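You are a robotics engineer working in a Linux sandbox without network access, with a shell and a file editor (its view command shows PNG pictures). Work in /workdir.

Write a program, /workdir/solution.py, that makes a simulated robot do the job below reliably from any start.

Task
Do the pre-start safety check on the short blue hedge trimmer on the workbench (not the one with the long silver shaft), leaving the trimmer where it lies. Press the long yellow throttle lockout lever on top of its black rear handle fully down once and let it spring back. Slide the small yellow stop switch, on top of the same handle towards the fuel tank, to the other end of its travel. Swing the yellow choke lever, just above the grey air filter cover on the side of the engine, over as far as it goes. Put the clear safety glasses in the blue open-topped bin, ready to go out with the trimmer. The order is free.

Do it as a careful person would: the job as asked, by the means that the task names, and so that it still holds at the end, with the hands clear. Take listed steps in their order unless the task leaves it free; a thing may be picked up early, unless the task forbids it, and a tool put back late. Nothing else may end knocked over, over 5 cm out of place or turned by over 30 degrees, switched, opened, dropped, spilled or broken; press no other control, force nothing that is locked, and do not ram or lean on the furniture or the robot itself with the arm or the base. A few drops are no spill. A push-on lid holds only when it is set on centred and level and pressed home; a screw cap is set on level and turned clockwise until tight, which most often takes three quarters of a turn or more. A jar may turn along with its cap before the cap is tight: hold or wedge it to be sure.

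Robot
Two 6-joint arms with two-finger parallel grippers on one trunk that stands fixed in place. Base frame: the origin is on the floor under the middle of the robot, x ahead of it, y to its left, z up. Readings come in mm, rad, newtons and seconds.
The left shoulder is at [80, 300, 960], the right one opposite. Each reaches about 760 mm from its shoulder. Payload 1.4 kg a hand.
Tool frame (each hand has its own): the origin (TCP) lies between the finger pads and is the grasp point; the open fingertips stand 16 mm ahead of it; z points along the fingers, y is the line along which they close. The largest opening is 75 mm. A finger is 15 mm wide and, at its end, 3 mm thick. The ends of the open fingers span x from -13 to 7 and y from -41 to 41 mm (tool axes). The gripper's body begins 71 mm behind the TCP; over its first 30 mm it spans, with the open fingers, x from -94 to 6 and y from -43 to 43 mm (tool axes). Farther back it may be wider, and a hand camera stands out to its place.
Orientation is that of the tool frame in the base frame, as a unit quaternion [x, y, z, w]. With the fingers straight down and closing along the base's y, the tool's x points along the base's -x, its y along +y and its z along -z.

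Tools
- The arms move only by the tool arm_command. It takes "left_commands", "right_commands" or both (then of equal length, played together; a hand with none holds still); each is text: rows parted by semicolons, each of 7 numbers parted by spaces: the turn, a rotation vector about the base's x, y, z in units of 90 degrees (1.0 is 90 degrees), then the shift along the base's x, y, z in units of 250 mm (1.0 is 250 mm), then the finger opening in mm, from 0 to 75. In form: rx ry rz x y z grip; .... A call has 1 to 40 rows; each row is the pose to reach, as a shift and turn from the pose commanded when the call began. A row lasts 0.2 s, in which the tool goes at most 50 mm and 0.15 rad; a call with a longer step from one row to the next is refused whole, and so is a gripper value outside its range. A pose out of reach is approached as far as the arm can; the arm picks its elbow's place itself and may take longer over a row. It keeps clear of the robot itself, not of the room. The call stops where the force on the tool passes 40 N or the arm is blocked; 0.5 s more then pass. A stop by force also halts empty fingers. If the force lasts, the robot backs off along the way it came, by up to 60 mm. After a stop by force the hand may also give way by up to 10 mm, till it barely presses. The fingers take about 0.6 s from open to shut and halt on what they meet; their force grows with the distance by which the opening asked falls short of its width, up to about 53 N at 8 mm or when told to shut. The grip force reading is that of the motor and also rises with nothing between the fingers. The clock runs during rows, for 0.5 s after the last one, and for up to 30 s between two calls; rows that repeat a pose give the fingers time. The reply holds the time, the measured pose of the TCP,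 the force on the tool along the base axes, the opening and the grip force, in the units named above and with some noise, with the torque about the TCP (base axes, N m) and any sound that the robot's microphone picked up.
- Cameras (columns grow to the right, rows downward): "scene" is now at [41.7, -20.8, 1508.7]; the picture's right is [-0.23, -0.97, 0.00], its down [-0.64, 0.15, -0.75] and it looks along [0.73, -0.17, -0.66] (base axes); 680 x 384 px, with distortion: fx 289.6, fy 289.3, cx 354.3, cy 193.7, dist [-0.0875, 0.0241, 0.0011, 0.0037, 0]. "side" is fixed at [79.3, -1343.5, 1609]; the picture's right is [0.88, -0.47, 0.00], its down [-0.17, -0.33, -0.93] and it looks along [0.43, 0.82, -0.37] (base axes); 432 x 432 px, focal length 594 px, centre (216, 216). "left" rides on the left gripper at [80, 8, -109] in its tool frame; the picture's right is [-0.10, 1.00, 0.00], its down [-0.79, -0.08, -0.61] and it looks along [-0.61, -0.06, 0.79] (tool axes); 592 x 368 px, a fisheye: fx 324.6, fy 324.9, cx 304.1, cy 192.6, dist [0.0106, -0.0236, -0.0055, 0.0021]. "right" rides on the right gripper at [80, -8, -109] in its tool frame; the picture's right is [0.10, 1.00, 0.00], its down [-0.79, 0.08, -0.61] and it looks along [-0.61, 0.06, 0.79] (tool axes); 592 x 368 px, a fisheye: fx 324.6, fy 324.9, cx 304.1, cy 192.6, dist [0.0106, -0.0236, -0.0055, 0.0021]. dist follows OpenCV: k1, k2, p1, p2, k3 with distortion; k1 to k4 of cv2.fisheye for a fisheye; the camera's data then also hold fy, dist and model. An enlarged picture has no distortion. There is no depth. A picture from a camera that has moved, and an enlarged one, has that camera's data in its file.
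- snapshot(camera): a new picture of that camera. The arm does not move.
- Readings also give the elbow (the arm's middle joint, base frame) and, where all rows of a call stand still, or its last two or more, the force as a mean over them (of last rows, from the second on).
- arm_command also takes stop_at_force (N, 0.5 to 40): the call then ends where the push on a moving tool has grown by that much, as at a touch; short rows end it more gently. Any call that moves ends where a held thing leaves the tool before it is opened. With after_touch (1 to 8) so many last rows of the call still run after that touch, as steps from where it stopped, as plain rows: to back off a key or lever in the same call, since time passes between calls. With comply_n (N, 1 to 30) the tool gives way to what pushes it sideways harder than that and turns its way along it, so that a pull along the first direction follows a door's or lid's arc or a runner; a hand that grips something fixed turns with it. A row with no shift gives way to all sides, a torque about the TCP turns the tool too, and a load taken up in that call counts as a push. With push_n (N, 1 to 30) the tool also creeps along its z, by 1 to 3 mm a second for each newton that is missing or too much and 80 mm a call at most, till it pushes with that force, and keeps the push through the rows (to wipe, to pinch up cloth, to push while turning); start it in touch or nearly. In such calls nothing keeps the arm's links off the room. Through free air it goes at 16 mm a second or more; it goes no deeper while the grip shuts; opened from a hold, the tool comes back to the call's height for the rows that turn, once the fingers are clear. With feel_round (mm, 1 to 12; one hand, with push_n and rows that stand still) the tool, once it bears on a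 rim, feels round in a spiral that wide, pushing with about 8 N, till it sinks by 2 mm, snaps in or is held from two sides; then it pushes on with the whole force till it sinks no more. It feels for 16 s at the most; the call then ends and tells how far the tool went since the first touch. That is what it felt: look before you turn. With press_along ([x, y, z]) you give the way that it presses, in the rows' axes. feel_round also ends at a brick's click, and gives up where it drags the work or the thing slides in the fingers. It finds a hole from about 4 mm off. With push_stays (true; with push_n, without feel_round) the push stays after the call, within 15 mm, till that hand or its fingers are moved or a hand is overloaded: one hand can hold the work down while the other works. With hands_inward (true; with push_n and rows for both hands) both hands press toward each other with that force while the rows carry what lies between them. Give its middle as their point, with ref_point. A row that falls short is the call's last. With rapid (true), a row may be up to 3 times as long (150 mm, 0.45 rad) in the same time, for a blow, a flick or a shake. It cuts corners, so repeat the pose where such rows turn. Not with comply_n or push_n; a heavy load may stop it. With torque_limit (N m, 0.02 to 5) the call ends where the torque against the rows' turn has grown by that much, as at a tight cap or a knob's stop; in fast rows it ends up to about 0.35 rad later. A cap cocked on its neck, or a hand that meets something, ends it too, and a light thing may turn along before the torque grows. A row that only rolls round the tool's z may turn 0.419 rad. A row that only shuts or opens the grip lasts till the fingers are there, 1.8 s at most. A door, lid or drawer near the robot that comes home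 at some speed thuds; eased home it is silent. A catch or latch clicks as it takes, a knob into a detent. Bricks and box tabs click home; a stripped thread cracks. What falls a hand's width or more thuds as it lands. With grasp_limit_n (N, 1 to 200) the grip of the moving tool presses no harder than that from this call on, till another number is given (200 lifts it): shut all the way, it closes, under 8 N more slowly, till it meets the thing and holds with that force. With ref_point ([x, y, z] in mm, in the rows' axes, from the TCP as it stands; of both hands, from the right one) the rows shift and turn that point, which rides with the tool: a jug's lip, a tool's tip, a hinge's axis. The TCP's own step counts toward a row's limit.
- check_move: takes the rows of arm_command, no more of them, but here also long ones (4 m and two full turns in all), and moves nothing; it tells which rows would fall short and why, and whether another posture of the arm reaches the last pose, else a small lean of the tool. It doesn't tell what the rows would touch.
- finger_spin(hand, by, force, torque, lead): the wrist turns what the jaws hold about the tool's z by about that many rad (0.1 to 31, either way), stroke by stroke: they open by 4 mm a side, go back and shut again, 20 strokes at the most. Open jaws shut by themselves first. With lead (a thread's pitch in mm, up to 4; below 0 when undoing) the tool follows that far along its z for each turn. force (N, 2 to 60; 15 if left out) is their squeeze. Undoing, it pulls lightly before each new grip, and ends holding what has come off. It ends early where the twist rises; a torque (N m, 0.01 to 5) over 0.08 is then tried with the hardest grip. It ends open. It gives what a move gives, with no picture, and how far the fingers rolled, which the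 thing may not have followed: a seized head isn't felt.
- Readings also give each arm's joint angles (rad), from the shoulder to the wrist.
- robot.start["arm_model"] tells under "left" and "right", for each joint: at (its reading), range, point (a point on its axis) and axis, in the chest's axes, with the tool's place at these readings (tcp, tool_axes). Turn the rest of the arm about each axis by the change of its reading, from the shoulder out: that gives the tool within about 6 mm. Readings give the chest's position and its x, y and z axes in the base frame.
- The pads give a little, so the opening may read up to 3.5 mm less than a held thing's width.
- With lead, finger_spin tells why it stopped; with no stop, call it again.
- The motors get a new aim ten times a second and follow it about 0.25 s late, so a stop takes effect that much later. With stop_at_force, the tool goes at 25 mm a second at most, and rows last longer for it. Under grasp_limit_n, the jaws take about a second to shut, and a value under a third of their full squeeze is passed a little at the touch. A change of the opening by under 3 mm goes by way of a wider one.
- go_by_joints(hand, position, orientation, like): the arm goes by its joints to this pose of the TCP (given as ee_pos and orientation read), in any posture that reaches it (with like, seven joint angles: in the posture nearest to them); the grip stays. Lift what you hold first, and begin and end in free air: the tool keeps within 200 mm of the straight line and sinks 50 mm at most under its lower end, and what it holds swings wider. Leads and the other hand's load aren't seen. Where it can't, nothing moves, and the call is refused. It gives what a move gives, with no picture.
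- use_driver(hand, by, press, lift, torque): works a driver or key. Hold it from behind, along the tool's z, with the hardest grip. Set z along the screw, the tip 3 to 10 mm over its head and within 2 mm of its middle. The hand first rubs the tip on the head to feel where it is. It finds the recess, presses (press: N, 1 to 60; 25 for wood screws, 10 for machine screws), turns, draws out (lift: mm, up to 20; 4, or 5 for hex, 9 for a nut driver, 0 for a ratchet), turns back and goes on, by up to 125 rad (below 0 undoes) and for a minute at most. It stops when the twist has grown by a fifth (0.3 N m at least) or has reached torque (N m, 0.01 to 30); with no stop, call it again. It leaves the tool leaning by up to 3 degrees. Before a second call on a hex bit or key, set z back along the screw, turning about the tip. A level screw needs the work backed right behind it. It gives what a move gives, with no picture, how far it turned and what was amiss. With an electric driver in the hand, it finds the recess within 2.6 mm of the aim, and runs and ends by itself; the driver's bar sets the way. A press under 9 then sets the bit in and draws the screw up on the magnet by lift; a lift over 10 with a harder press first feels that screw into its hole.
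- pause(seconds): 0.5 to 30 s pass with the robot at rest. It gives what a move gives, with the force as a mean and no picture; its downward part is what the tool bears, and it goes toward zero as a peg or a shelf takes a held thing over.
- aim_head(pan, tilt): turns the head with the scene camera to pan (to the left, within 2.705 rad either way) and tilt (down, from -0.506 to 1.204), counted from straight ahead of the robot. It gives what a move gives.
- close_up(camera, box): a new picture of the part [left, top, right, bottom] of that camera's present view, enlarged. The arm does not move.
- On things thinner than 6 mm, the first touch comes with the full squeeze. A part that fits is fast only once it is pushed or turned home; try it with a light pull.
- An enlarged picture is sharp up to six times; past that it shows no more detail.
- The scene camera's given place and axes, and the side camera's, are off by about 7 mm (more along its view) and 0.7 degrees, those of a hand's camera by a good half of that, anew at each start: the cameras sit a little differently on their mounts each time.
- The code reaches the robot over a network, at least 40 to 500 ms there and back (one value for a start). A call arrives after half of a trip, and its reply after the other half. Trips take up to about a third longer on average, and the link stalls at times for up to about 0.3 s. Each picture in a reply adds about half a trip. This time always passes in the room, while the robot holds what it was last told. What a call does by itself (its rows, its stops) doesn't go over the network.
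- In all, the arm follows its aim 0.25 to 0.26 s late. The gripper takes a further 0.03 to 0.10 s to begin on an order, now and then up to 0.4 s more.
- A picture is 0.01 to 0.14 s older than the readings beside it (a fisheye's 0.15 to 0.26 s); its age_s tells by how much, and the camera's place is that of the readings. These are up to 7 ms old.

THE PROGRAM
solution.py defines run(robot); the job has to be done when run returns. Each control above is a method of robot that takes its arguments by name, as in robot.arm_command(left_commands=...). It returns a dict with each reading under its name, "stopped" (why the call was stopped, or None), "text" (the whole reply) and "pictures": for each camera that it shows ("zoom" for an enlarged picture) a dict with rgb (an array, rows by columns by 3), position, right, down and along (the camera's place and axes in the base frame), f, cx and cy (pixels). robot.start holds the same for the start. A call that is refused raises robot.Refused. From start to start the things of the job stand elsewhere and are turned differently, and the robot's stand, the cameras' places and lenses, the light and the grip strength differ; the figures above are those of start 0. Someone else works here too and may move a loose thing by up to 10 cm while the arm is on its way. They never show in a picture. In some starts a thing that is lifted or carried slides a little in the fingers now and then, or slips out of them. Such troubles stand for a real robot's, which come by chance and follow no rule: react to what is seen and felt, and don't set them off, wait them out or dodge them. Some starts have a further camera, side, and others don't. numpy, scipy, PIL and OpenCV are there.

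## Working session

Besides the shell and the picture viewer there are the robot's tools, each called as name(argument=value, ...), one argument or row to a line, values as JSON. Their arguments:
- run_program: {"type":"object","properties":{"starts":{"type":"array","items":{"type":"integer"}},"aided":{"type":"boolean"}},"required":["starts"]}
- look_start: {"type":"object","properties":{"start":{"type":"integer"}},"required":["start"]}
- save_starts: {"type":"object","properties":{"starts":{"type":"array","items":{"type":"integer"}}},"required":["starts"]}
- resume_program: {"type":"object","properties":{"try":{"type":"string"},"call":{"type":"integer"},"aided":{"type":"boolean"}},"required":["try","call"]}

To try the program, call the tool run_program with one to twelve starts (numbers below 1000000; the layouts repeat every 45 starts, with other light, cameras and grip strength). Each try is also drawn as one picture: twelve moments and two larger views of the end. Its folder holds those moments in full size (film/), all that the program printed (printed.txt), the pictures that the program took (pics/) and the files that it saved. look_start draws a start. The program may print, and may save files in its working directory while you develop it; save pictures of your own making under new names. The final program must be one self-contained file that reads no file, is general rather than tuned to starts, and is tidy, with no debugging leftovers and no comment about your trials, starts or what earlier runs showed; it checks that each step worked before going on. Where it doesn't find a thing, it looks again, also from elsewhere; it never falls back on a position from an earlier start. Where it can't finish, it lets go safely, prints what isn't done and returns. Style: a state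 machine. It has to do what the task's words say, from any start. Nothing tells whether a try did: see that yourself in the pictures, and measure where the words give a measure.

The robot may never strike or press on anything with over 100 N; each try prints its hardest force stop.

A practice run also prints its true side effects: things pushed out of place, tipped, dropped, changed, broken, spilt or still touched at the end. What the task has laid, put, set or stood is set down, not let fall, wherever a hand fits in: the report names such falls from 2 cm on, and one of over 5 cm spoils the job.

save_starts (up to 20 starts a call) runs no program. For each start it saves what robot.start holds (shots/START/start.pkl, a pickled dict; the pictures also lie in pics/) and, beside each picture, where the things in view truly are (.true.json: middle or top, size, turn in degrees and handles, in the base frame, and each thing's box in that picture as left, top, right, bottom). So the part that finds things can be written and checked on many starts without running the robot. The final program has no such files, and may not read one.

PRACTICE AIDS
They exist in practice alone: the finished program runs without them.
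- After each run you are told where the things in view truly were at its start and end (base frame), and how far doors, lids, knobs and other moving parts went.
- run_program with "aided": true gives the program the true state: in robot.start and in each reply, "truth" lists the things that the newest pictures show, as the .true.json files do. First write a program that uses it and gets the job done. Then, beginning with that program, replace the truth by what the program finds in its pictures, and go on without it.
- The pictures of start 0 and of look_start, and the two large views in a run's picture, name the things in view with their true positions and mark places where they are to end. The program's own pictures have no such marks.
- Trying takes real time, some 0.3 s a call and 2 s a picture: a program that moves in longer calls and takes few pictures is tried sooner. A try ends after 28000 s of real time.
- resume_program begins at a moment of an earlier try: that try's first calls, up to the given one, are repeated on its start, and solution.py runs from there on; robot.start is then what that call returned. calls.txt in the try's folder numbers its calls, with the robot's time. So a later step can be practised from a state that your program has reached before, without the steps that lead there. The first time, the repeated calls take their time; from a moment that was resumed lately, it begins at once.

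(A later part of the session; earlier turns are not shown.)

```bash
cd /workdir; cat dev/src/50_job.py dev/src/90_dev.py
```

```text
# ---------------------------------------------------------------- the job

class Job:
    """A state machine: each state is a method that returns the next one, or None at the end."""

    TASKS = {"glasses": "putting the safety glasses in the bin", "lever": "pressing the throttle lockout lever",
             "switch": "sliding the stop switch", "choke": "swinging the choke lever"}
    TRIES = 5        # for each task
    PATIENCE = 16    # troubles in all

    def __init__(self, robot):
        self.robot = robot
        self.arms = [Arm(robot, side) for side in ("left", "right")]
        self.head = Head(robot)
        self.things = self.trimmer, self.bin, self.glasses = Trimmer(), Bin(), Glasses()
        self.rng = np.random.default_rng(0)
        self.done = dict.fromkeys(self.TASKS, False)
        self.tries, self.troubles = collections.Counter(), 0
        self.sighted = {}       # where each thing was found
        self.arm = None         # the arm at work
        self.load = None        # the glasses' pose in its tool frame, while it holds them
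        self.taken_at = None    # where it picked them up
        self.release = None     # where in the bin's frame it is to let them go

    # ---- states

    def stow(self):
        """Brings the hands up from in front of the bench."""
        self.trimmer.pose = self.trimmer.guess(self.head.view)
        for arm in self.arms:
            x, y, z = arm.pose.p
            arm.move(Pose(arm.pose.R, [x - 15, y, max(z, BENCH_Z + 90)]))
            arm.play(arm.path((arm.posture_at(arm.pose)[0], *FOLDED)))
        return self.survey

    def survey(self):
        """Rests the arms, finds the trimmer and reads how its switch and choke stand."""
        for arm in self.arms:
            self.clear_view(arm)
        self.arm = None
        self.head.face(self.work_area().mean(0))
        if not self.find(self.trimmer, self.wide_views()):
            raise Trouble("the trimmer could not be found")
        self.done.update({name: self.trimmer.states[name] > 0.91 for name in ("switch", "choke")})
        return self.next_task

    def next_task(self):
        states = {"glasses": self.find_glasses, "lever": self.press_lever,
                  "switch": self.slide_switch, "choke": self.swing_choke}
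        for task, state in states.items():
            if not self.done[task] and self.tries[task] < self.TRIES:
                self.tries[task] += 1
                note("TASK", task, self.tries[task])  #DEV
                return state
        return self.finish

    def find_glasses(self):
        self.glasses.pose = None
        if not self.find(self.bin, self.wide_views()):
            raise Trouble("the bin could not be found")
        if self.find(self.glasses, self.close_views()) and not self.bin.holds(self.glasses.pose(GLASSES_MIDDLE)):
            return self.pick_glasses
        return self.inspect_bin

    def pick_glasses(self):
        glasses, arm = self.glasses, self.take_up(self.arm_near(self.bin))
        hand, load, self.release = plan_transfer(arm, self.room(glasses), glasses.pose, self.bin.pose, self.rng)
        self.travel(arm, arm.posture_at(glasses.pose @ hand.backed(75)), PINCH_GAP)
        self.look(glasses, hand.p, 24)
        self.bring(glasses, hand.backed(35), vec(6, 3, 3))
        self.bring(glasses, hand, vec(5, 3, 3), step=10)
        arm.set_fingers(0, 15)
        note("gap", arm.gap)  #DEV
        if arm.gap < EMPTY_GAP:
            raise Trouble("the fingers missed the glasses")
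        arm.trail, self.load, self.taken_at = [], load, arm.pose
        arm.move(arm.raised(arm.pose, 55), step=15)
        self.check_load(arm.look())
        return self.place_glasses

    def place_glasses(self):
        arm, bin_ = self.arm, self.bin

        def goal(height):
            return arm.raised(bin_.pose @ self.release, height)

        def replan(size):
            room = [(bin_.pose, np.vstack([BIN_BOXES, GROUND])), (self.trimmer.pose, TRIMMER_BOXES)]
            self.release, cost = improve_placing(arm, room, bin_.pose, self.release, self.load, self.rng,
                                                 np.geomspace(size, 0.1, 10))
            note("replan", round(cost), describe(arm, room, None, bin_.pose, self.load.inverse(), self.load, self.release))  #DEV

        replan(0.7)
        self.travel(arm, arm.posture_at(goal(160)))
        self.check_load(self.look(bin_, BIN_MIDDLE, 30))
        replan(0.4)
        arm.move(goal(150), step=20)
        for height in (90, 45):
            arm.mark()
            arm.move(goal(height), step=15)
            view = arm.look()
            self.check_load(view)
            bin_.track(view, BIN_MIDDLE)
            replan(0.15)
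        arm.mark()
        arm.move(goal(0), step=8)
        note("release", (self.release.p - bin_.pose.local(arm.pose.p)).round(1), arm.gap); bin_.track(arm.look(), BIN_MIDDLE); note(GLASSES_TRUE())  #DEV
        arm.set_fingers(RELEASE_GAP)
        self.load, self.glasses.pose = None, None
        arm.retrace()
        return self.inspect_bin

    def inspect_bin(self):
        arm = self.take_up(self.arm_near(self.bin))
        poses = self.viewpoints(self.bin.pose(BIN_MIDDLE), range(30, 90, 8), (260, 320, 400), span(45, 15), span(90, 45))
        self.travel(arm, arm.posture_at(max(poses, key=lambda pose: self.bin.floor_seen(pose(HAND_CAMERA)))), 75)
        self.done["glasses"] = self.bin.shows_contents(self.look(self.bin, BIN_MIDDLE, 30))
        note(GLASSES_TRUE())  #DEV
        if not self.done["glasses"]:
            raise Trouble("the glasses are not seen in the bin")
        return self.next_task

    def press_lever(self):
        arm, trimmer = self.approach("lever", LEVER_GAP), self.trimmer
        for force in (12, 25):
            arm.set_fingers(0, force)
            self.done["lever"] = abs(arm.gap - HANDLE_GAP) < 4 and trimmer.lever_shows(arm.look()) < 0.25
            note("gap", arm.gap, self.done["lever"], TRUE())  #DEV
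            if self.done["lever"]:
                break
        arm.set_fingers(LEVER_GAP)
        arm.retrace()
        if not self.done["lever"]:
            raise Trouble("the lockout lever did not go all the way down")
        if trimmer.lever_shows(self.look(trimmer, LEVER_FLANK.mean(0), 8)) < 0.5:
            raise Trouble("the lockout lever was not seen to spring back")
        return self.next_task

    def slide_switch(self):
        arm, trimmer = self.approach("switch", SWITCH_GAP), self.trimmer
        arm.set_fingers(0, 10)
        note("gap", arm.gap)  #DEV
        arm.set_fingers(SWITCH_GAP - 6)
        arm.retrace()
        view = self.look(trimmer, PARTS["switch"][0].mean(0), 8, unsure=["switch"])
        trimmer.states["switch"] = trimmer.state_of(view, "switch")
        self.done["switch"] = trimmer.states["switch"] > 0.8
        if not self.done["switch"]:
            raise Trouble("the stop switch did not go all the way")
        return self.next_task

    def swing_choke(self):
        """Leans the finger on the lever's end and draws it outwards at an even height; the survey checks it."""
        arm, frame = self.approach("choke", CHOKE_GAP), self.trimmer.pose
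        del arm.trail[1:]    # straight out afterwards, so as not to brush the lever back
        hooked = arm.pose.turned(rotation(np.radians(8) * frame.R[:, 0]), arm.pose(RIGHT_TIP))
        arm.move(hooked.shifted((30 - 12 * self.trimmer.states["choke"]) * frame.R[:, 1]), step=6)
        for x in range(-68, -97, -3):
            tip = frame.local(arm.pose(RIGHT_TIP))
            note("  push", tip.round(), arm.force.round())  #DEV
            push = np.clip([x - tip[0], 2, CHOKE_HEIGHT - tip[2]], [-5, 0, -3], [0, 2, 1])
            arm.move(arm.pose.shifted(frame.R @ push))
        arm.retrace()
        return self.survey

    def recover(self):
        """Lets go safely and backs away."""
        if self.arm:
            if not self.load and self.arm.grip == 0:
                self.arm.set_fingers(min(75, self.arm.gap + 18))
            self.arm.retrace()
            if self.load:
                self.put_back()
        return self.survey if self.troubles < self.PATIENCE else self.finish

    def finish(self):
        if self.arm:
            self.travel(self.arm, self.arm.rests[0])
        return None

    def state_after(self, trouble):
        print(f"Trouble: {trouble}.")
        note("TROUBLE", trouble)  #DEV
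        self.troubles += 1
        return self.recover if self.troubles < self.PATIENCE + 3 else None

    def report(self):
        undone = [words for task, words in self.TASKS.items() if not self.done[task]]
        print(f"Not done: {'; '.join(undone)}." if undone else "The whole job is done.")

    # ---- looking round

    def find(self, thing, views):
        if any(thing.search(view, self.head) for view in views):
            self.sighted[thing] = thing.pose
            return True
        return False

    def work_area(self):
        """Points round the trimmer and what lies near it, which the head should be able to see."""
        return self.trimmer.pose(grid_of([-200, 0], np.linspace(-650, 200, 8), [40]))

    def wide_views(self):
        yield self.head.view
        for heading in (0, -45, 45, -80, 80):
            yield self.head.face(turn("z", heading) @ [650, 0, BENCH_Z])

    def close_views(self):
        """Enlarged views of the bench, starting from between the trimmer and the bin."""
        middle = (self.trimmer.pose.p + self.bin.pose.p) / 2 - 120 * self.trimmer.pose.R[:, 0]
        for offset in sorted(grid_of([0, 250], span(700, 350), [0]), key=norm):
            yield self.head.zoom(middle + self.trimmer.pose.R @ offset, 620)

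    def viewpoints(self, point, rises, distances, turns=(0,), rolls=(0,)):
        """Poses in free air and easy reach from which the hand's camera shows the point beyond the fingertips."""
        arm, (rise, distance, aside, roll) = self.arm, grid_of(rises, distances, turns, rolls).T
        sight = tool_axes(bearing(point - arm.base) + aside, rise, roll)
        axes = sight @ turn("y", 20)
        poses = Pose(axes, point - distance[:, None] * sight[:, :, 2] - axes @ HAND_CAMERA)
        poses = poses[(arm.ease(poses) > 8) & (self.leeways(arm, poses).min(0) > 45)]
        if not len(poses.p):
            raise Trouble("there is no place for the hand to look from")
        return poses

    # ---- moving about

    def room(self, *without):
        return [BENCH] + [(thing.pose, thing.boxes) for thing in self.things
                          if thing.pose and thing not in without]

    def leeways(self, arm, poses):
        """How near the arm and its load come to each thing (rows) at each of the poses (columns)."""
        laden = arm is self.arm and self.load
        centres, radii = arm.spheres(poses, 0 if laden else max(arm.gap, 40))
        if laden:
            centres, radii = np.hstack([centres, poses(self.load(GLASSES))]), np.r_[radii, np.full(len(GLASSES), 2)]
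        room = self.room(self.bin, self.glasses if laden else None)
        room += [(self.bin.pose, BIN_BLOCK)] if self.bin.pose else []
        return np.array([clearance([item], centres, radii) for item in room])

    def travel(self, arm, posture, grip=None):
        """To the posture, by that one of several ways which best keeps clear of things."""
        ends = np.array([arm.posture_at(arm.pose), posture], float)
        if not np.isfinite(ends).all():
            raise Trouble(f"the place is out of the {arm.side} arm's reach")
        ways = [[*(ends - np.outer(lifts, np.eye(6)[1])), posture] for lifts in grid_of(*[[0, 8, 16, 28]] * 2)]
        if not self.load:
            ways += [[(ends[1, 0], *FOLDED), posture], [*[(swing, *FOLDED) for swing in ends[:, 0]], posture]]

        def cost(path):
            return (np.maximum(60 - self.leeways(arm, path), 0) ** 2).sum() + 60 * len(path.p)

        best = min((arm.path(*way) for way in ways), key=cost)
        note("  travel", arm.side, len(best.p), self.leeways(arm, best).min(1).round())  #DEV
        arm.play(best, grip)

    def clear_view(self, arm):
        """Rests the arm where it hides least of the work from the head."""
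        sights = np.linspace(self.head.view.eye, self.work_area(), 25)

        def hiding(posture):
            pose, joints = arm.forward(vec(*posture))
            links = np.vstack([np.linspace(arm.base, joints[0], 4), arm.spheres(pose, 0)[0][::3]])
            return self.leeways(arm, pose).min() < 50, (norm(sights[:, :, None] - links).min((0, 2)) < 90).sum()

        self.rest(arm, min(arm.rests, key=hiding))

    def rest(self, arm, posture):
        if np.abs(arm.posture_at(arm.pose) - posture).max() > 5:
            self.travel(arm, posture)

    def arm_near(self, thing):
        return min(self.arms, key=lambda arm: norm(thing.pose.p - arm.base))

    def take_up(self, arm):
        """Makes this the arm at work and folds the other one aside."""
        if arm is not self.arm:
            other, = set(self.arms) - {arm}
            self.rest(other, other.rests[0])
            self.arm = arm
            ARM[0] = arm  #DEV
        if arm.camera_shift is None:
            self.calibrate(arm)
        return arm

    def calibrate(self, arm):
        """Holds the open hand up against the ceiling to find where its camera sits."""
        for swing in (0, 25, -25):
            self.travel(arm, (self.trimmer.pose.yaw + swing, *RAISED), 75)
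            picture = self.robot.close_up(camera=arm.side, box=[174, 20, 434, 280])["pictures"]["zoom"]
            shift = camera_shift(View(picture), arm.pose, arm.gap)
            note("shift", arm.side, shift if shift is None else shift.round(1))  #DEV
            if shift is not None and norm(shift) < 20:
                arm.camera_shift = shift
                return
        raise Trouble(f"the {arm.side} camera does not show the fingertips")

    # ---- working by the hand's camera

    def look(self, thing, target, reach=0, **options):
        view = self.arm.look()
        if not thing.track(view, target, reach, **options):
            raise Trouble(f"the {thing.name} could not be recognised from the hand")
        return view

    def bring(self, thing, goal, tolerance, step=15):
        """Brings the hand to a pose in the thing's frame, correcting by sight."""
        arm, strain = self.arm, np.zeros(3)

        def error(pose):
            return goal(TIP) - thing.pose.local(pose(TIP))

        arm.mark()
        for attempt in range(15):
            before = norm(error(arm.pose))
            pose = arm.pointing_at(thing.pose(goal(TIP)))
            if attempt == 0 or (np.abs(error(pose)) > 0.8 * tolerance).any():
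                pose = thing.pose @ goal
            arm.move(pose, step=step)
            strain = strain + error(arm.pose) if norm(error(arm.pose)) > 0.7 * before else np.zeros(3)
            if attempt > 2: note("   err", error(arm.pose).round(1))  #DEV
            if norm(strain) > 14:
                break
            if attempt % 3 == 2 or (np.abs(error(arm.pose)) < 0.8 * tolerance).all():
                self.look(thing, goal(TIP))
                if (np.abs(error(arm.pose)) < tolerance).all():
                    return
        raise Trouble(f"the hand could not be lined up with the {thing.name}")

    def approach(self, control, grip):
        """Takes the arm that reaches the control best along its route; returns that arm."""
        trimmer, (route_of, skews) = self.trimmer, ROUTES[control]

        def comfort(option):
            arm, skew = option
            ease = min(arm.ease(self.sighted[trimmer] @ pose) for pose, _ in route_of(skew))
            return min(ease, 12) - abs(skew) / 3 + (arm is self.arm)

        arm, skew = max(itertools.product(self.arms, skews), key=comfort)
        note(control, arm.side, skew, round(comfort((arm, skew))))  #DEV
        route = route_of(skew)
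        target = route[-1][0](TIP)
        if norm(self.take_up(arm).pose.p - trimmer.pose(target)) > 160:
            trimmer.pose, middle = self.sighted[trimmer], target * [1, 0.75, 0.85]
            poses = self.viewpoints(trimmer.pose(middle), (20, 10, 30), (330, 380, 290, 450))
            self.travel(arm, arm.posture_at(poses[0]), grip)
            self.look(trimmer, middle, 45)
        self.travel(arm, arm.posture_at(trimmer.pose @ route[0][0]), grip)
        self.look(trimmer, target, 15)
        for pose, tolerance in route[1:]:
            self.bring(trimmer, pose, tolerance, step=max(6, min(15, norm(trimmer.pose(pose.p) - arm.pose.p) / 3)))
        return arm

    def check_load(self, view):
        """Makes sure that the glasses are still held, and sees how they sit in the fingers."""
        arm = self.arm
        note("  load", arm.gap, GLASSES_TRUE())  #DEV
        if arm.gap < EMPTY_GAP:
            self.load, self.glasses.pose = None, None
            raise Trouble("the glasses slipped out of the fingers")
        self.glasses.pose = arm.pose @ self.load
        hidden = behind_boxes(self.bin.pose.local(view.eye), self.bin.pose.local(self.glasses.pose(GLASSES)), BIN_BOXES)
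        if hidden.mean() < 0.1 and self.glasses.track_held(view, arm.pose):
            self.load = arm.pose.inverse() @ self.glasses.pose

    def put_back(self):
        arm = self.arm
        if arm.gap > EMPTY_GAP:
            self.travel(arm, arm.posture_at(arm.raised(self.taken_at, 55)))
            with contextlib.suppress(Trouble):
                arm.move(arm.raised(self.taken_at, 3), step=10)
        arm.set_fingers(PINCH_GAP)
        self.load = None
        arm.move(arm.raised(arm.pose, 70), step=15)


def run(robot):
    job = Job(robot)
    state = job.stow
    while state:
        try:
            state = state()
        except (Trouble, robot.Refused) as trouble:
            state = job.state_after(trouble)
    job.report()
import pickle  #DEV
LOG = []; LAST = {}; ARM = [None]  #DEV
def note(*a):  #DEV
    if __name__ == "sol": print(*a)  #DEV
    else:  #DEV
        with open("notes.txt", "a") as f: print(*a, file=f)  #DEV
def TRUE():  #DEV
    return {t["name"].split()[-2]: t.get("now") for t in LAST.get("truth", []) if t["name"].split()[-2] in ("lockout", "stop", "choke", "throttle")}  #DEV
def describe(arm, room, G, B, hand, load, rel):  #DEV
    pts = rel(load(GLASSES)); lean = np.degrees(norm(rotvec_of((hand @ load).R)))  #DEV
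    return f"x={hand.p[0]:.0f} lean={lean:.0f} q={G and arm.posture_at(G @ hand).round().astype(int).tolist()} -> fall={rel(load(GLASSES_MIDDLE))[2] - 28:.0f} low={pts[:, 2].min() - 3:.0f} tilt={np.degrees(np.arccos((rel @ load).R[2, 2])):.0f} clear={clearance(room, *arm.spheres(B @ rel, RELEASE_GAP)):.0f} q={arm.posture_at(B @ rel).round().astype(int).tolist()}"  #DEV
def log(thing, view, pose, text, found, **more):  #DEV
    arm = ARM[0] if view.fisheye else None; extra = ""  #DEV
    if arm and thing.pose is not None:  #DEV
        d = thing.pose.inverse() @ pose; tip = pose.local(arm.pose(TIP))  #DEV
        extra = f"j={norm(d(tip) - tip):.0f}/{np.degrees(norm(rotvec_of(d.R))):.0f} tip={tip.round().astype(int)} gap={arm.gap:.0f}"  #DEV
    else: extra = f"{pose.p.round().astype(int)} {pose.yaw:.0f}"  #DEV
    note(f" L{len(LOG)} {thing.name[0]} {text}{'' if found else ' LOST'} {extra}", *(TRUE().values() if thing.name == 'trimmer' else ()))  #DEV
    LOG.append(dict(name=thing.name, view={k: (cv2.imencode('.png', v.astype(np.uint8))[1] if k in ('rgb', 'blind') else v) for k, v in view.__dict__.items() if 'edges' not in k}, pose=(pose.R, pose.p), prior=thing.pose and (thing.pose.R, thing.pose.p), tool=arm and (arm.pose.R, arm.pose.p), gap=arm and arm.gap, states=dict(getattr(thing, 'states', {})), truth=LAST.get("truth"), found=found, **more))  #DEV
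    if __name__ != "sol":  #DEV
        with open(f"log{(len(LOG) - 1) // 40}.pkl", "ab") as f: pickle.dump(LOG[-1], f)  #DEV
    LOG[-1] = None  #DEV
def GLASSES_TRUE(): return [(t["centre"], t.get("yaw"), t.get("tilt"), t.get("foot_top_z")) for t in LAST["truth"] if t["name"] in ("safety glasses", "parts bin")]  #DEV
```

```bash
cd /workdir; ls runs | tail -20; cd dev; cat sm.py lh.py lg.py pl1.py; ls ../runs/027* | head -60; df -h /workdir; du -sh /workdir
```

```text
018_start2
019_start2
019_start5
020_start2
021_start2
022_start2
023_start2
024_start2
025_start2
025_start5
026_start15
026_start18
026_start31
026_start5
027_start15
027_start23
027_start31
027_start38
027_start44
027_start7
import sys,glob,re
for d in sorted(glob.glob(f'/workdir/runs/{sys.argv[1]}_*')):
    try: N=open(d+'/notes.txt').read().split('\n')
    except: print(d,'no notes'); continue
    print('==',d.split('/')[-1],open(d+'/calls.txt').read().split('\n')[-2][:14])
    out=[]
    for l in N:
        l=re.sub(r'\s+',' ',l).strip().replace('. ',' ').replace('.]',']').replace('.0,',',').replace('.0]',']')
        if l.startswith('plan'): out.append(re.sub(r' q=\[[^]]*\]','',l[l.index('x='):]))
        elif re.match(r'TROUBLE|~~|!!|pale',l) or 'LOST' in l: out.append(l[:90])
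        elif l.startswith('TASK') and not l.endswith(' 1'): out.append(l)
        elif l.startswith('gap'): out.append(' '.join(l.split()[:2]))
        elif re.match(r'(switch|choke) \d',l): out.append(l[0]+l.split()[1])
        elif re.match(r'(switch|choke|lever) [lr]',l): out.append(l[0].upper()+l.split()[1][0]+l.split()[2])
    print(' | '.join(out))
from lg import *
ims=[]; cache={}
for a in sys.argv[1:]:
    run,i=a.split(':'); run=run.replace('_','_start'); L=cache.setdefault(run,None) or load(run); cache[run]=L
    for i in i.split(','):
        im=picture(L[int(i)]); im=cv2.resize(im,(494,307),interpolation=cv2.INTER_AREA); cv2.putText(im,run[9:]+':'+i,(5,20),0,.6,(255,255,0),2); ims.append(im)
sheet(ims,3)
from ov import *
import pickle,sys
def load(run):
    L=[]
    import glob
    for path in sorted(glob.glob(f'/workdir/runs/{run}/log*.pkl')):
      with open(path,'rb') as f:
        while True:
            try: L.append(pickle.load(f))
            except EOFError: break
    if isinstance(L[0],list): L=L[0]
    for d in L:
        v=View.__new__(View); v.__dict__.update(d['view']); v.rgb,v.blind=[cv2.imdecode(a,-1) if a.ndim==1 else a for a in (v.rgb,v.blind)]; v.rgb=v.rgb.astype(np.float32); d['v']=v; d['P']=Pose(*d['pose']); d['T']=d['tool'] and Pose(*d['tool'])
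        d['tr']={t['name'].replace('short hedge trimmer ',''):t for t in d.get('truth') or [] if isinstance(t,dict)}
    return L
def picture(d,k=1,P=None):
    v=d['v']; P=P or d['P']; n=d.get('name','trimmer')
    if n=='trimmer': im=draw(v,P,None,d['states'],k=k)
    elif n=='bin': im=draw(v,P,bin_cues(v,P,4),k=k,extra=[(P(bin_outline(v,P)[0]),(255,0,0))])
    else: im=draw(v,P,k=k,extra=[(P(GLASSES_LINES),(255,0,0))])
    b=cv2.resize(v.blind,None,fx=k,fy=k); im[cv2.morphologyEx(b,cv2.MORPH_GRADIENT,np.ones((2,2)))>0]=(0,255,255)
    return im[::-1,::-1].copy() if v.fisheye else im
if __name__=='__main__':
    L=load(sys.argv[1]); ims=[]
    for i in map(int,sys.argv[2:]):
        im=picture(L[i]); cv2.putText(im,str(i),(5,20),0,.7,(255,255,0),2); ims.append(im)
    sheet(ims,3)
from pl0 import tr,Rb,tp,time,sys
from sol import *
for s in map(int,sys.argv[1:]) if sys.argv[1:] else range(45):
    t0=time.time(); T=tr.truth(s); r=Rb(); r.start=tr.start(s); o,R,yaw=tr.frame(T); P=Pose(R,o); G=tp(T['safety glasses']); B=tp(T['parts bin'])
    print(s,end=' ')
    try: plan_transfer(Arm(r,'right'),[BENCH,(P,TRIMMER_BOXES),(B,BIN_BOXES)],G,B,np.random.default_rng(0))
    except Trouble as e: print(e)
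    if sys.argv[1:]: print(round(time.time()-t0,1))
../runs/027_start15:
calls.txt
film
film.png
log0.pkl
log1.pkl
notes.txt
pics
printed.txt
solution.py

../runs/027_start23:
calls.txt
film
film.png
log0.pkl
log1.pkl
notes.txt
pics
printed.txt
solution.py

../runs/027_start31:
calls.txt
film
film.png
log0.pkl
notes.txt
pics
printed.txt
solution.py

../runs/027_start38:
calls.txt
film
film.png
log0.pkl
notes.txt
pics
printed.txt
solution.py

../runs/027_start44:
calls.txt
film
film.png
log0.pkl
log1.pkl
notes.txt
pics
printed.txt
solution.py

../runs/027_start7:
calls.txt
film
film.png
log0.pkl
log1.pkl
notes.txt
Filesystem      Size  Used Avail Use% Mounted on
/dev/vda        252G  2.1G   80G   3% /
688M	/workdir
```

```bash
cd /workdir; cat runs/027_start31/notes.txt | cut -c1-220 | head -70; echo; cat runs/027_start44/notes.txt | cut -c1-220 | head -60
```

```text
  travel left 11 [211. 423.]
  travel right 11 [211. 289.]
 L0 t 118/126 [734  -6 922] 0 -0.0 -0.0 0.0
   switch 0.00 54 40 22 4 -13 -20 -21
   choke 0.05 412 408 380 367 328 286 239
TASK glasses 1
 L1 b 0.78 [ 741 -490  917] -173
 L2 g 0.86 [ 557 -401  919] -103
 L3 g 0.89 [ 558 -401  918] -103
  travel right 17 [222. 277. 316. 342.]
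shift right [-1.6 -2.1 -0.9]
plan 219 38 [59, 63, 65, 58, 71, 64] x=44 lean=20 q=[-20, 34, 69, 53, 0, 54] -> fall=38 low=1 tilt=57 clear=6 q=[-9, 60, 33, 17, 9, -24]
  travel right 19 [ 73. 122.  53.  98.]
 L4 g 1.00 j=11/1 tip=[ 47 -34  85] gap=24
 L5 g 0.92 j=3/0 tip=[ 41 -19  50] gap=24
 L6 g 0.76 j=1/0 tip=[39 -5 16] gap=24
gap 3.7
  load 3.7 [([558.0, -387.0, 1002.0], -103.0, 26, [964.0, 1040.0]), ([734.0, -474.0, 982.0], -173.0, 0, [920.0, 1045.0])]
 L7 g 0.83 j=2/3 tip=[42 -9 15] gap=4
replan 44 x=43 lean=0 q=None -> fall=39 low=2 tilt=58 clear=6 q=[-9, 60, 32, 17, 10, -23]
  travel right 22 [89. 55. 21.]
 L8 b 0.00 LOST j=0/0 tip=[ -1 -27 249] gap=4
TROUBLE the bin could not be recognised from the hand
  travel right 22 [56. 56. 51.]
TROUBLE row 1 steps farther than a row can; nothing moved
  travel right 22 [56. 56. 51.]
TROUBLE row 1 steps farther than a row can; nothing moved
  travel right 22 [56. 56. 51.]
TROUBLE row 1 steps farther than a row can; nothing moved
  travel right 22 [56. 56. 51.]
TROUBLE row 1 steps farther than a row can; nothing moved
  travel right 22 [56. 56. 51.]
TROUBLE row 1 steps farther than a row can; nothing moved
  travel right 22 [56. 56. 51.]
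TROUBLE row 1 steps farther than a row can; nothing moved
  travel right 22 [56. 56. 51.]
TROUBLE row 1 steps farther than a row can; nothing moved
  travel right 22 [56. 56. 51.]
TROUBLE row 1 steps farther than a row can; nothing moved
  travel right 22 [56. 56. 51.]
TROUBLE row 1 steps farther than a row can; nothing moved
  travel right 22 [56. 56. 51.]
TROUBLE row 1 steps farther than a row can; nothing moved
  travel right 22 [56. 56. 51.]
TROUBLE row 1 steps farther than a row can; nothing moved
  travel right 22 [56. 56. 51.]
TROUBLE row 1 steps farther than a row can; nothing moved
  travel right 22 [56. 56. 51.]
TROUBLE row 1 steps farther than a row can; nothing moved
  travel right 22 [56. 56. 51.]
TROUBLE row 1 steps farther than a row can; nothing moved
  travel right 22 [56. 56. 51.]
TROUBLE row 1 steps farther than a row can; nothing moved
  travel right 22 [56. 56. 51.]
TROUBLE row 1 steps farther than a row can; nothing moved
  travel right 22 [56. 56. 51.]
TROUBLE row 1 steps farther than a row can; nothing moved
  travel right 22 [56. 56. 51.]
TROUBLE row 1 steps farther than a row can; nothing moved

  travel left 11 [211. 346.]
  travel right 11 [211. 335.]
 L0 t 115/118 [724 174 922] 0 -0.0 -0.0 0.0
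   switch 0.00 81 63 41 20 -0 -17 -21
   choke 0.02 459 449 420 384 341 289 236
TASK glasses 1
 L1 b 0.67 [ 725 -402  917] 7
 L2 g 0.79 [ 708 -208  922] -168
 L3 g 0.79 [ 708 -208  922] -168
  travel right 17 [217. 337. 417. 336.]
shift right [ 5.4 -1.  -0.9]
plan 307 3 [74, 76, 84] x=53 lean=20 q=[6, 44, 61, 30, -19, -45] -> fall=48 low=6 tilt=63 clear=7 q=[-12, 53, 32, 44, -4, 87]
  travel right 15 [58. 89. 42. -0.]
 L4 g 0.53 j=16/6 tip=[104  10  90] gap=24
 L5 g 0.41 LOST j=4/1 tip=[65  5 41] gap=24
TROUBLE the glasses could not be recognised from the hand
  travel right 21 [ 88. 106.  87.  38.]
 L6 t 115/118 [724 174 921] 0 -0.0 -0.0 0.0
   switch 0.02 83 66 45 20 1 -16 -22
   choke 0.02 460 446 418 384 337 289 232
TASK glasses 2
 L7 b 0.67 [ 725 -401  917] 7
 L8 g 0.81 [ 708 -208  922] -169
 L9 g 0.81 [ 709 -208  921] -168
plan 331 3 [69, 76, 86] x=53 lean=20 q=[6, 44, 61, 30, -19, -45] -> fall=44 low=4 tilt=60 clear=6 q=[-6, 52, 33, 47, 6, 93]
  travel right 22 [64. 89. 37. 15.]
 L10 g 0.47 LOST j=26/5 tip=[71 16 66] gap=24
TROUBLE the glasses could not be recognised from the hand
  travel right 21 [ 83. 108.  64.  27.]
 L11 t 114/119 [724 174 921] 0 -0.0 -0.0 0.0
   switch 0.00 83 70 46 22 2 -15 -22
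   choke 0.02 457 444 417 382 337 288 234
TASK glasses 3
 L12 b 0.65 [ 725 -401  917] 7
 L13 g 0.78 [ 708 -208  922] -169
 L14 g 0.81 [ 708 -208  921] -168
plan 353 3 [71, 79, 87] x=53 lean=20 q=[6, 44, 61, 30, -19, -45] -> fall=45 low=5 tilt=60 clear=6 q=[-8, 53, 32, 46, 5, 92]
  travel right 22 [64. 89. 37. 15.]
 L15 g 0.51 j=14/2 tip=[108  19  76] gap=24
 L16 g 0.49 LOST j=4/1 tip=[70  6 40] gap=24
TROUBLE the glasses could not be recognised from the hand
  travel right 21 [ 87. 103.  79.  33.]
 L17 t 115/119 [724 174 921] 0 -0.0 -0.0 0.0
   switch 0.00 82 69 46 21 2 -15 -22
   choke 0.02 458 445 418 383 337 288 235
TASK glasses 4
 L18 b 0.67 [ 723 -401  918] 7
 L19 g 0.78 [ 709 -208  921] -169
 L20 g 0.81 [ 709 -208  921] -168
plan 332 3 [70, 77, 82] x=53 lean=20 q=[6, 44, 61, 30, -19, -45] -> fall=45 low=4 tilt=61 clear=6 q=[-8, 53, 31, 47, 2, 90]
  travel right 22 [64. 89. 37. 15.]
 L21 g 0.51 j=19/6 tip=[105  18  82] gap=24
 L22 g 0.39 LOST j=3/3 tip=[69  8 38] gap=24
TROUBLE the glasses could not be recognised from the hand
  travel right 21 [ 87. 102.  84.  31.]
 L23 t 115/118 [724 174 921] 0 -0.0 -0.0 0.0
   switch 0.00 83 70 46 21 2 -15 -22
   choke 0.02 456 444 417 382 336 287 233
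TASK glasses 5
 L24 b 0.65 [ 723 -400  918] 6
```

```bash
cd /workdir; cat runs/027_start23/notes.txt | cut -c1-220 | head -75; cat dev/pl0.py dev/truth.py dev/lay.py dev/ov.py
```

```text
  travel left 11 [211. 357.]
  travel right 11 [211. 327.]
 L0 t 104/107 [738 151 917] -0 -0.0 -0.0 0.0
   switch 0.05 52 44 29 14 -1 -16 -21
   choke 0.05 459 449 413 379 334 285 231
TASK glasses 1
 L1 b 0.86 [ 780 -408  914] 109
 L2 g 0.85 [ 554 -112  915] 72
 L3 g 0.92 [ 556 -112  913] 72
  travel right 17 [218. 329. 369. 339.]
shift right [-1.2  0.6  2.1]
plan 201 33 [62, 61, 65, 67, 71, 70] x=53 lean=30 q=[26, 39, 65, 45, -11, -85] -> fall=33 low=1 tilt=54 clear=7 q=[-8, 59, 32, 21, 10, -19]
  travel right 28 [ 61.  27.  19. 174.]
 L4 g 0.84 j=4/0 tip=[17 15 86] gap=24
 L5 g 0.88 j=3/2 tip=[38 -3 50] gap=24
TROUBLE the hand could not be lined up with the glasses
  travel right 29 [ 92.  56.  53. 182.]
 L6 t 104/106 [738 151 917] -0 -0.0 -0.0 0.0
   switch 0.00 45 33 22 9 -3 -17 -21
   choke 0.02 461 448 416 377 333 286 231
TASK glasses 2
 L7 b 0.84 [ 780 -407  914] 109
 L8 g 0.81 [ 552 -107  915] 77
 L9 g 0.89 [ 553 -107  914] 77
plan 227 35 [61, 60, 65, 67, 71, 69] x=53 lean=30 q=[27, 38, 66, 46, -13, -89] -> fall=33 low=1 tilt=55 clear=7 q=[-9, 59, 32, 19, 6, -19]
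  travel right 30 [ 70.  45.  27. 135.]
 L10 g 0.79 j=5/2 tip=[22  5 87] gap=24
 L11 g 0.81 j=2/1 tip=[38  0 47] gap=24
TROUBLE the hand could not be lined up with the glasses
  travel right 30 [ 89.  52.  51. 180.]
 L12 t 103/106 [738 151 917] -0 -0.0 -0.0 0.0
   switch 0.02 45 37 24 11 -1 -16 -21
   choke 0.00 461 447 412 375 332 289 236
TASK glasses 3
 L13 b 0.86 [ 780 -407  914] 109
 L14 g 0.84 [ 550 -103  916] 83
 L15 g 0.88 [ 551 -104  915] 83
plan 261 37 [63, 62, 61, 75, 83, 68] x=-53 lean=0 q=[12, 25, 88, 27, -22, -25] -> fall=50 low=7 tilt=65 clear=6 q=[-9, 53, 33, 43, -5, -98]
  travel right 18 [ 74. 102.  32. 132.]
 L16 g 0.84 j=6/5 tip=[-95  29  70] gap=24
 L17 g 0.87 j=1/1 tip=[-67  10  45] gap=24
 L18 g 0.84 j=4/1 tip=[-52  -5  19] gap=24
gap 3.9
  load 3.9 [([552.0, -99.0, 994.0], 80.0, 5, [967.0, 1021.0]), ([773.0, -396.0, 982.0], 109.0, 0, [920.0, 1045.0])]
 L19 g 0.80 j=2/4 tip=[-50  -6  19] gap=4
replan 57 x=-55 lean=0 q=None -> fall=49 low=6 tilt=65 clear=6 q=[-9, 54, 31, 45, -5, -101]
  travel right 23 [81. 33. 31.]
  !! None ['right hand out of reach, approached as far as the arm can: row 21 (row 21: the arm is stretched; short by 9.0 mm and 0.017 rad)']
 L20 b 0.69 j=20/4 tip=[  7 130 328] gap=3
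  load 3.3 [([665.0, -406.0, 1218.0], 65.0, 79, [1145.0, 1291.0]), ([773.0, -396.0, 982.0], 109.0, 0, [920.0, 1045.0])]
 L21 g 0.67 j=1/6 tip=[-50  -7  19] gap=3
replan 71 x=-54 lean=0 q=None -> fall=59 low=15 tilt=69 clear=6 q=[-9, 53, 32, 44, -9, -105]
  load 3.3 [([707.0, -400.0, 1105.0], 79.0, 73, [1029.0, 1181.0]), ([773.0, -396.0, 982.0], 109.0, 0, [920.0, 1045.0])]
 L22 g 0.79 j=2/2 tip=[-48  -7  18] gap=3
 L23 b 0.59 j=8/2 tip=[  0  71 222] gap=3
replan 72 x=-52 lean=0 q=None -> fall=60 low=17 tilt=69 clear=6 q=[-9, 53, 32, 43, -7, -104]
  load 3.3 [([717.0, -406.0, 1059.0], 83.0, 70, [983.0, 1135.0]), ([773.0, -396.0, 982.0], 109.0, 0, [920.0, 1045.0])]
 L24 g 0.76 j=2/1 tip=[-46  -8  18] gap=3
 L25 b 0.62 j=3/0 tip=[-10  60 176] gap=3
replan 75 x=-50 lean=0 q=None -> fall=62 low=19 tilt=68 clear=6 q=[-9, 54, 32, 42, -7, -103]
release [ 0.3 -1.   0.6] 3.3
 L26 b 0.59 j=4/1 tip=[-15  56 132] gap=3
[([722.0, -407.0, 1012.0], 87.0, 67, [936.0, 1088.0]), ([773.0, -396.0, 982.0], 109.0, 0, [920.0, 1045.0])]
  travel right 5 [164. 130.  45.]
 L27 b 0.78 j=8/2 tip=[ 51 117 187] gap=75
  pale 954 0.71
[([812.0, -383.0, 945.0], 149.0, 180, [924.0, 967.0]), ([773.0, -396.0, 982.0], 109.0, 0, [920.0, 1045.0])]
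TASK lever 1
lever left 0 12
  travel right 24 [154. 161.  61.]
  travel left 17 [221. 353. 741.]
shift left [ 2.  -1.2 -1.9]
  travel left 11 [183. 121. 590.]
 L28 t 106/114 j=7/3 tip=[-167  119  180] gap=62 -0.0 -0.0 0.0 -0.0
  travel left 17 [ 61.  51. 542.]
from sol import *
import truth as tr, time, sys
class Rb: pass
def tp(t): return Pose(turn('z',t['yaw']),[*t['centre'][:2],920])
def clearance(obst,centres,radii):
    return np.min([(box_distance(P.local(centres),B)-radii).min(-1) for P,B in obst],0)
def lens_grasps(xs=(0,30,45,54)):
    out=[]
    for x in sorted({*xs,*[-x for x in xs]}):
        k=np.argmin(np.abs(BROW[:,0]-x)); p,t=BROW[k,:3],BROW[k,3:]
        for flip in (0,180):
            for dip in (45,60,75,90,105,120,135):
                R=tool_axes(bearing(t)+flip,dip); out.append((Pose(R,vec(p[0],p[1],34)),(round(p[0]),flip,dip)))
    return out
rng=np.random.default_rng(0)
def hand_poses(arm,B,obst,N=60000):
    az=bearing(B.p-arm.base)-B.yaw
    tips=rng.uniform([-62,-110,15],[62,105,130],(N,3)); 
    R=turn('z',az)@turn('y',rng.uniform(95,195,N))@turn('x',rng.uniform(-55,55,N))@turn('z',rng.uniform(-112,112,N))
    H=at_tip(R,tips); H=H[arm.ease(B@H)>6][:12000]
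    c=clearance(obst,*arm.spheres(B@H,20)); return H[c>6],c[c>6]
if __name__=='__main__':
  for s in map(int,sys.argv[1:]) if sys.argv[1:] else range(45):
    t0=time.time(); T=tr.truth(s); r=Rb(); r.start=tr.start(s); o,R,yaw=tr.frame(T); P=Pose(R,o); G=tp(T['safety glasses']); B=tp(T['parts bin'])
    obst=[(P,TRIMMER_BOXES),(P,vec([-245,700,-1200,900,-40,0])),(B,BIN_BOXES)]; arm=Arm(r,'right')
    H,c=hand_poses(arm,B,obst); best=[]
    for g,tag in lens_grasps():
      for lean in (0,20,-20):
        gl=g.turned(rotation(np.radians(lean)*np.cross(UP,g.R[:,1])),g.p); pose=G@gl
        if arm.ease(pose)<6 or arm.ease(pose.backed(70))<0 or clearance(obst,*arm.spheres(pose,22))<8: continue
        pts=H(g.local(np.vstack([GLASSES,GLASSES_MIDDLE]))); ok=(np.abs(pts[...,0]).max(1)<66)&(np.abs(pts[...,1]).max(1)<107)&(pts[...,2].min(1)>-2)
        if ok.any(): i=np.flatnonzero(ok)[pts[ok,-1,2].argmin()]; best.append((round(pts[i,-1,2]-BIN_FLOOR-25),round(pts[i,:,2].min()-3),tag,lean,arm.posture_at(B@H[i]).round().astype(int).tolist()))
        break
    best.sort(); print(s,len(c),len(best),best[:1],[b[0] for b in best if b[3]==0][:1],round(time.time()-t0,1))
import pickle,json,numpy as np,glob
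def truth(s):
    T={}
    for f in glob.glob(f'/workdir/shots/{s}/pics/*.true.json'):
        for t in json.load(open(f))['things']: T[t['name'].replace('short hedge trimmer ','')]=t
    return T
def frame(T):
    c=T['choke lever']; l=T['throttle lockout lever']
    ax=-np.array(l['axis']); yaw=np.arctan2(ax[1],ax[0])
    R=np.array([[np.cos(yaw),-np.sin(yaw),0],[np.sin(yaw),np.cos(yaw),0],[0,0,1]])
    o=np.array(l['pivot'])-R@np.array([0,105,126])
    return o,R,np.degrees(yaw)
def start(s): return pickle.load(open(f'/workdir/shots/{s}/start.pkl','rb'))
from pl0 import *
for s in range(45):
    T=tr.truth(s); o,R,yaw=tr.frame(T); P=Pose(R,o); G=tp(T['safety glasses']); B=tp(T['parts bin']); st=tr.start(s)
    g=P.inverse()@G; b=P.inverse()@B; base=vec(60,-300,0)
    print(s,'T',o[:2].round(),round(yaw),'| G',G.p[:2].round(),round(G.yaw),'r',round(norm((G.p-base)[:2])),'rel',round(G.yaw-bearing(G.p-base)),'| B',B.p[:2].round(),round(B.yaw),'r',round(norm((B.p-base)[:2])),'rel',round(B.yaw-bearing(B.p-base)),'| inT',g.p[:2].round(),b.p[:2].round(), 'side' in st['pictures'])
from sol import *
from PIL import Image
def draw(view,pose,cues=None,states=None,k=2,rot=False,extra=()):
    im=cv2.resize(view.rgb.astype(np.uint8),None,fx=k,fy=k,interpolation=cv2.INTER_CUBIC)
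    def dot(p,c,r=1):
        if np.abs(p).max()<1e4: cv2.circle(im,tuple(((p+.5)*k-.5).round().astype(int).tolist()),r,c,-1)
    if states is not None:
        for n,(c,r) in PARTS.items():
            P,N=outline(view,pose,part_corners(n,states.get(n,0)))
            for p in view.project(pose(P))+N*(r*view.pixels_per_mm(pose(P)))[:,None]: dot(p,(255,0,255))
        for p in view.project(pose(SCREWS[:,:3])): dot(p,(255,0,0),2)
    if cues is not None and len(cues):
        for c in cues:
            p=view.project(pose(c[:3])); q=p+c[3:5]*(c[5]-p@c[3:5]); cv2.line(im,tuple(((p+.5)*k-.5).round().astype(int).tolist()),tuple(((q+.5)*k-.5).round().astype(int).tolist()),(0,255,0),1); dot(p,(0,255,0))
    for P,c in extra:
        for p in view.project(P): dot(p,c)
    return im[::-1,::-1] if rot else im
def sheet(ims,cols,path='/workdir/dev/v.png',scale=1):
    h=max(i.shape[0] for i in ims); w=max(i.shape[1] for i in ims); W=np.zeros((h*((len(ims)+cols-1)//cols),w*cols,3),np.uint8)
    for i,m in enumerate(ims): W[(i//cols)*h:(i//cols)*h+m.shape[0],(i%cols)*w:(i%cols)*w+m.shape[1]]=m
    if scale!=1: W=cv2.resize(W,None,fx=scale,fy=scale,interpolation=cv2.INTER_AREA)
    Image.fromarray(W).save(path); print(W.shape)
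```

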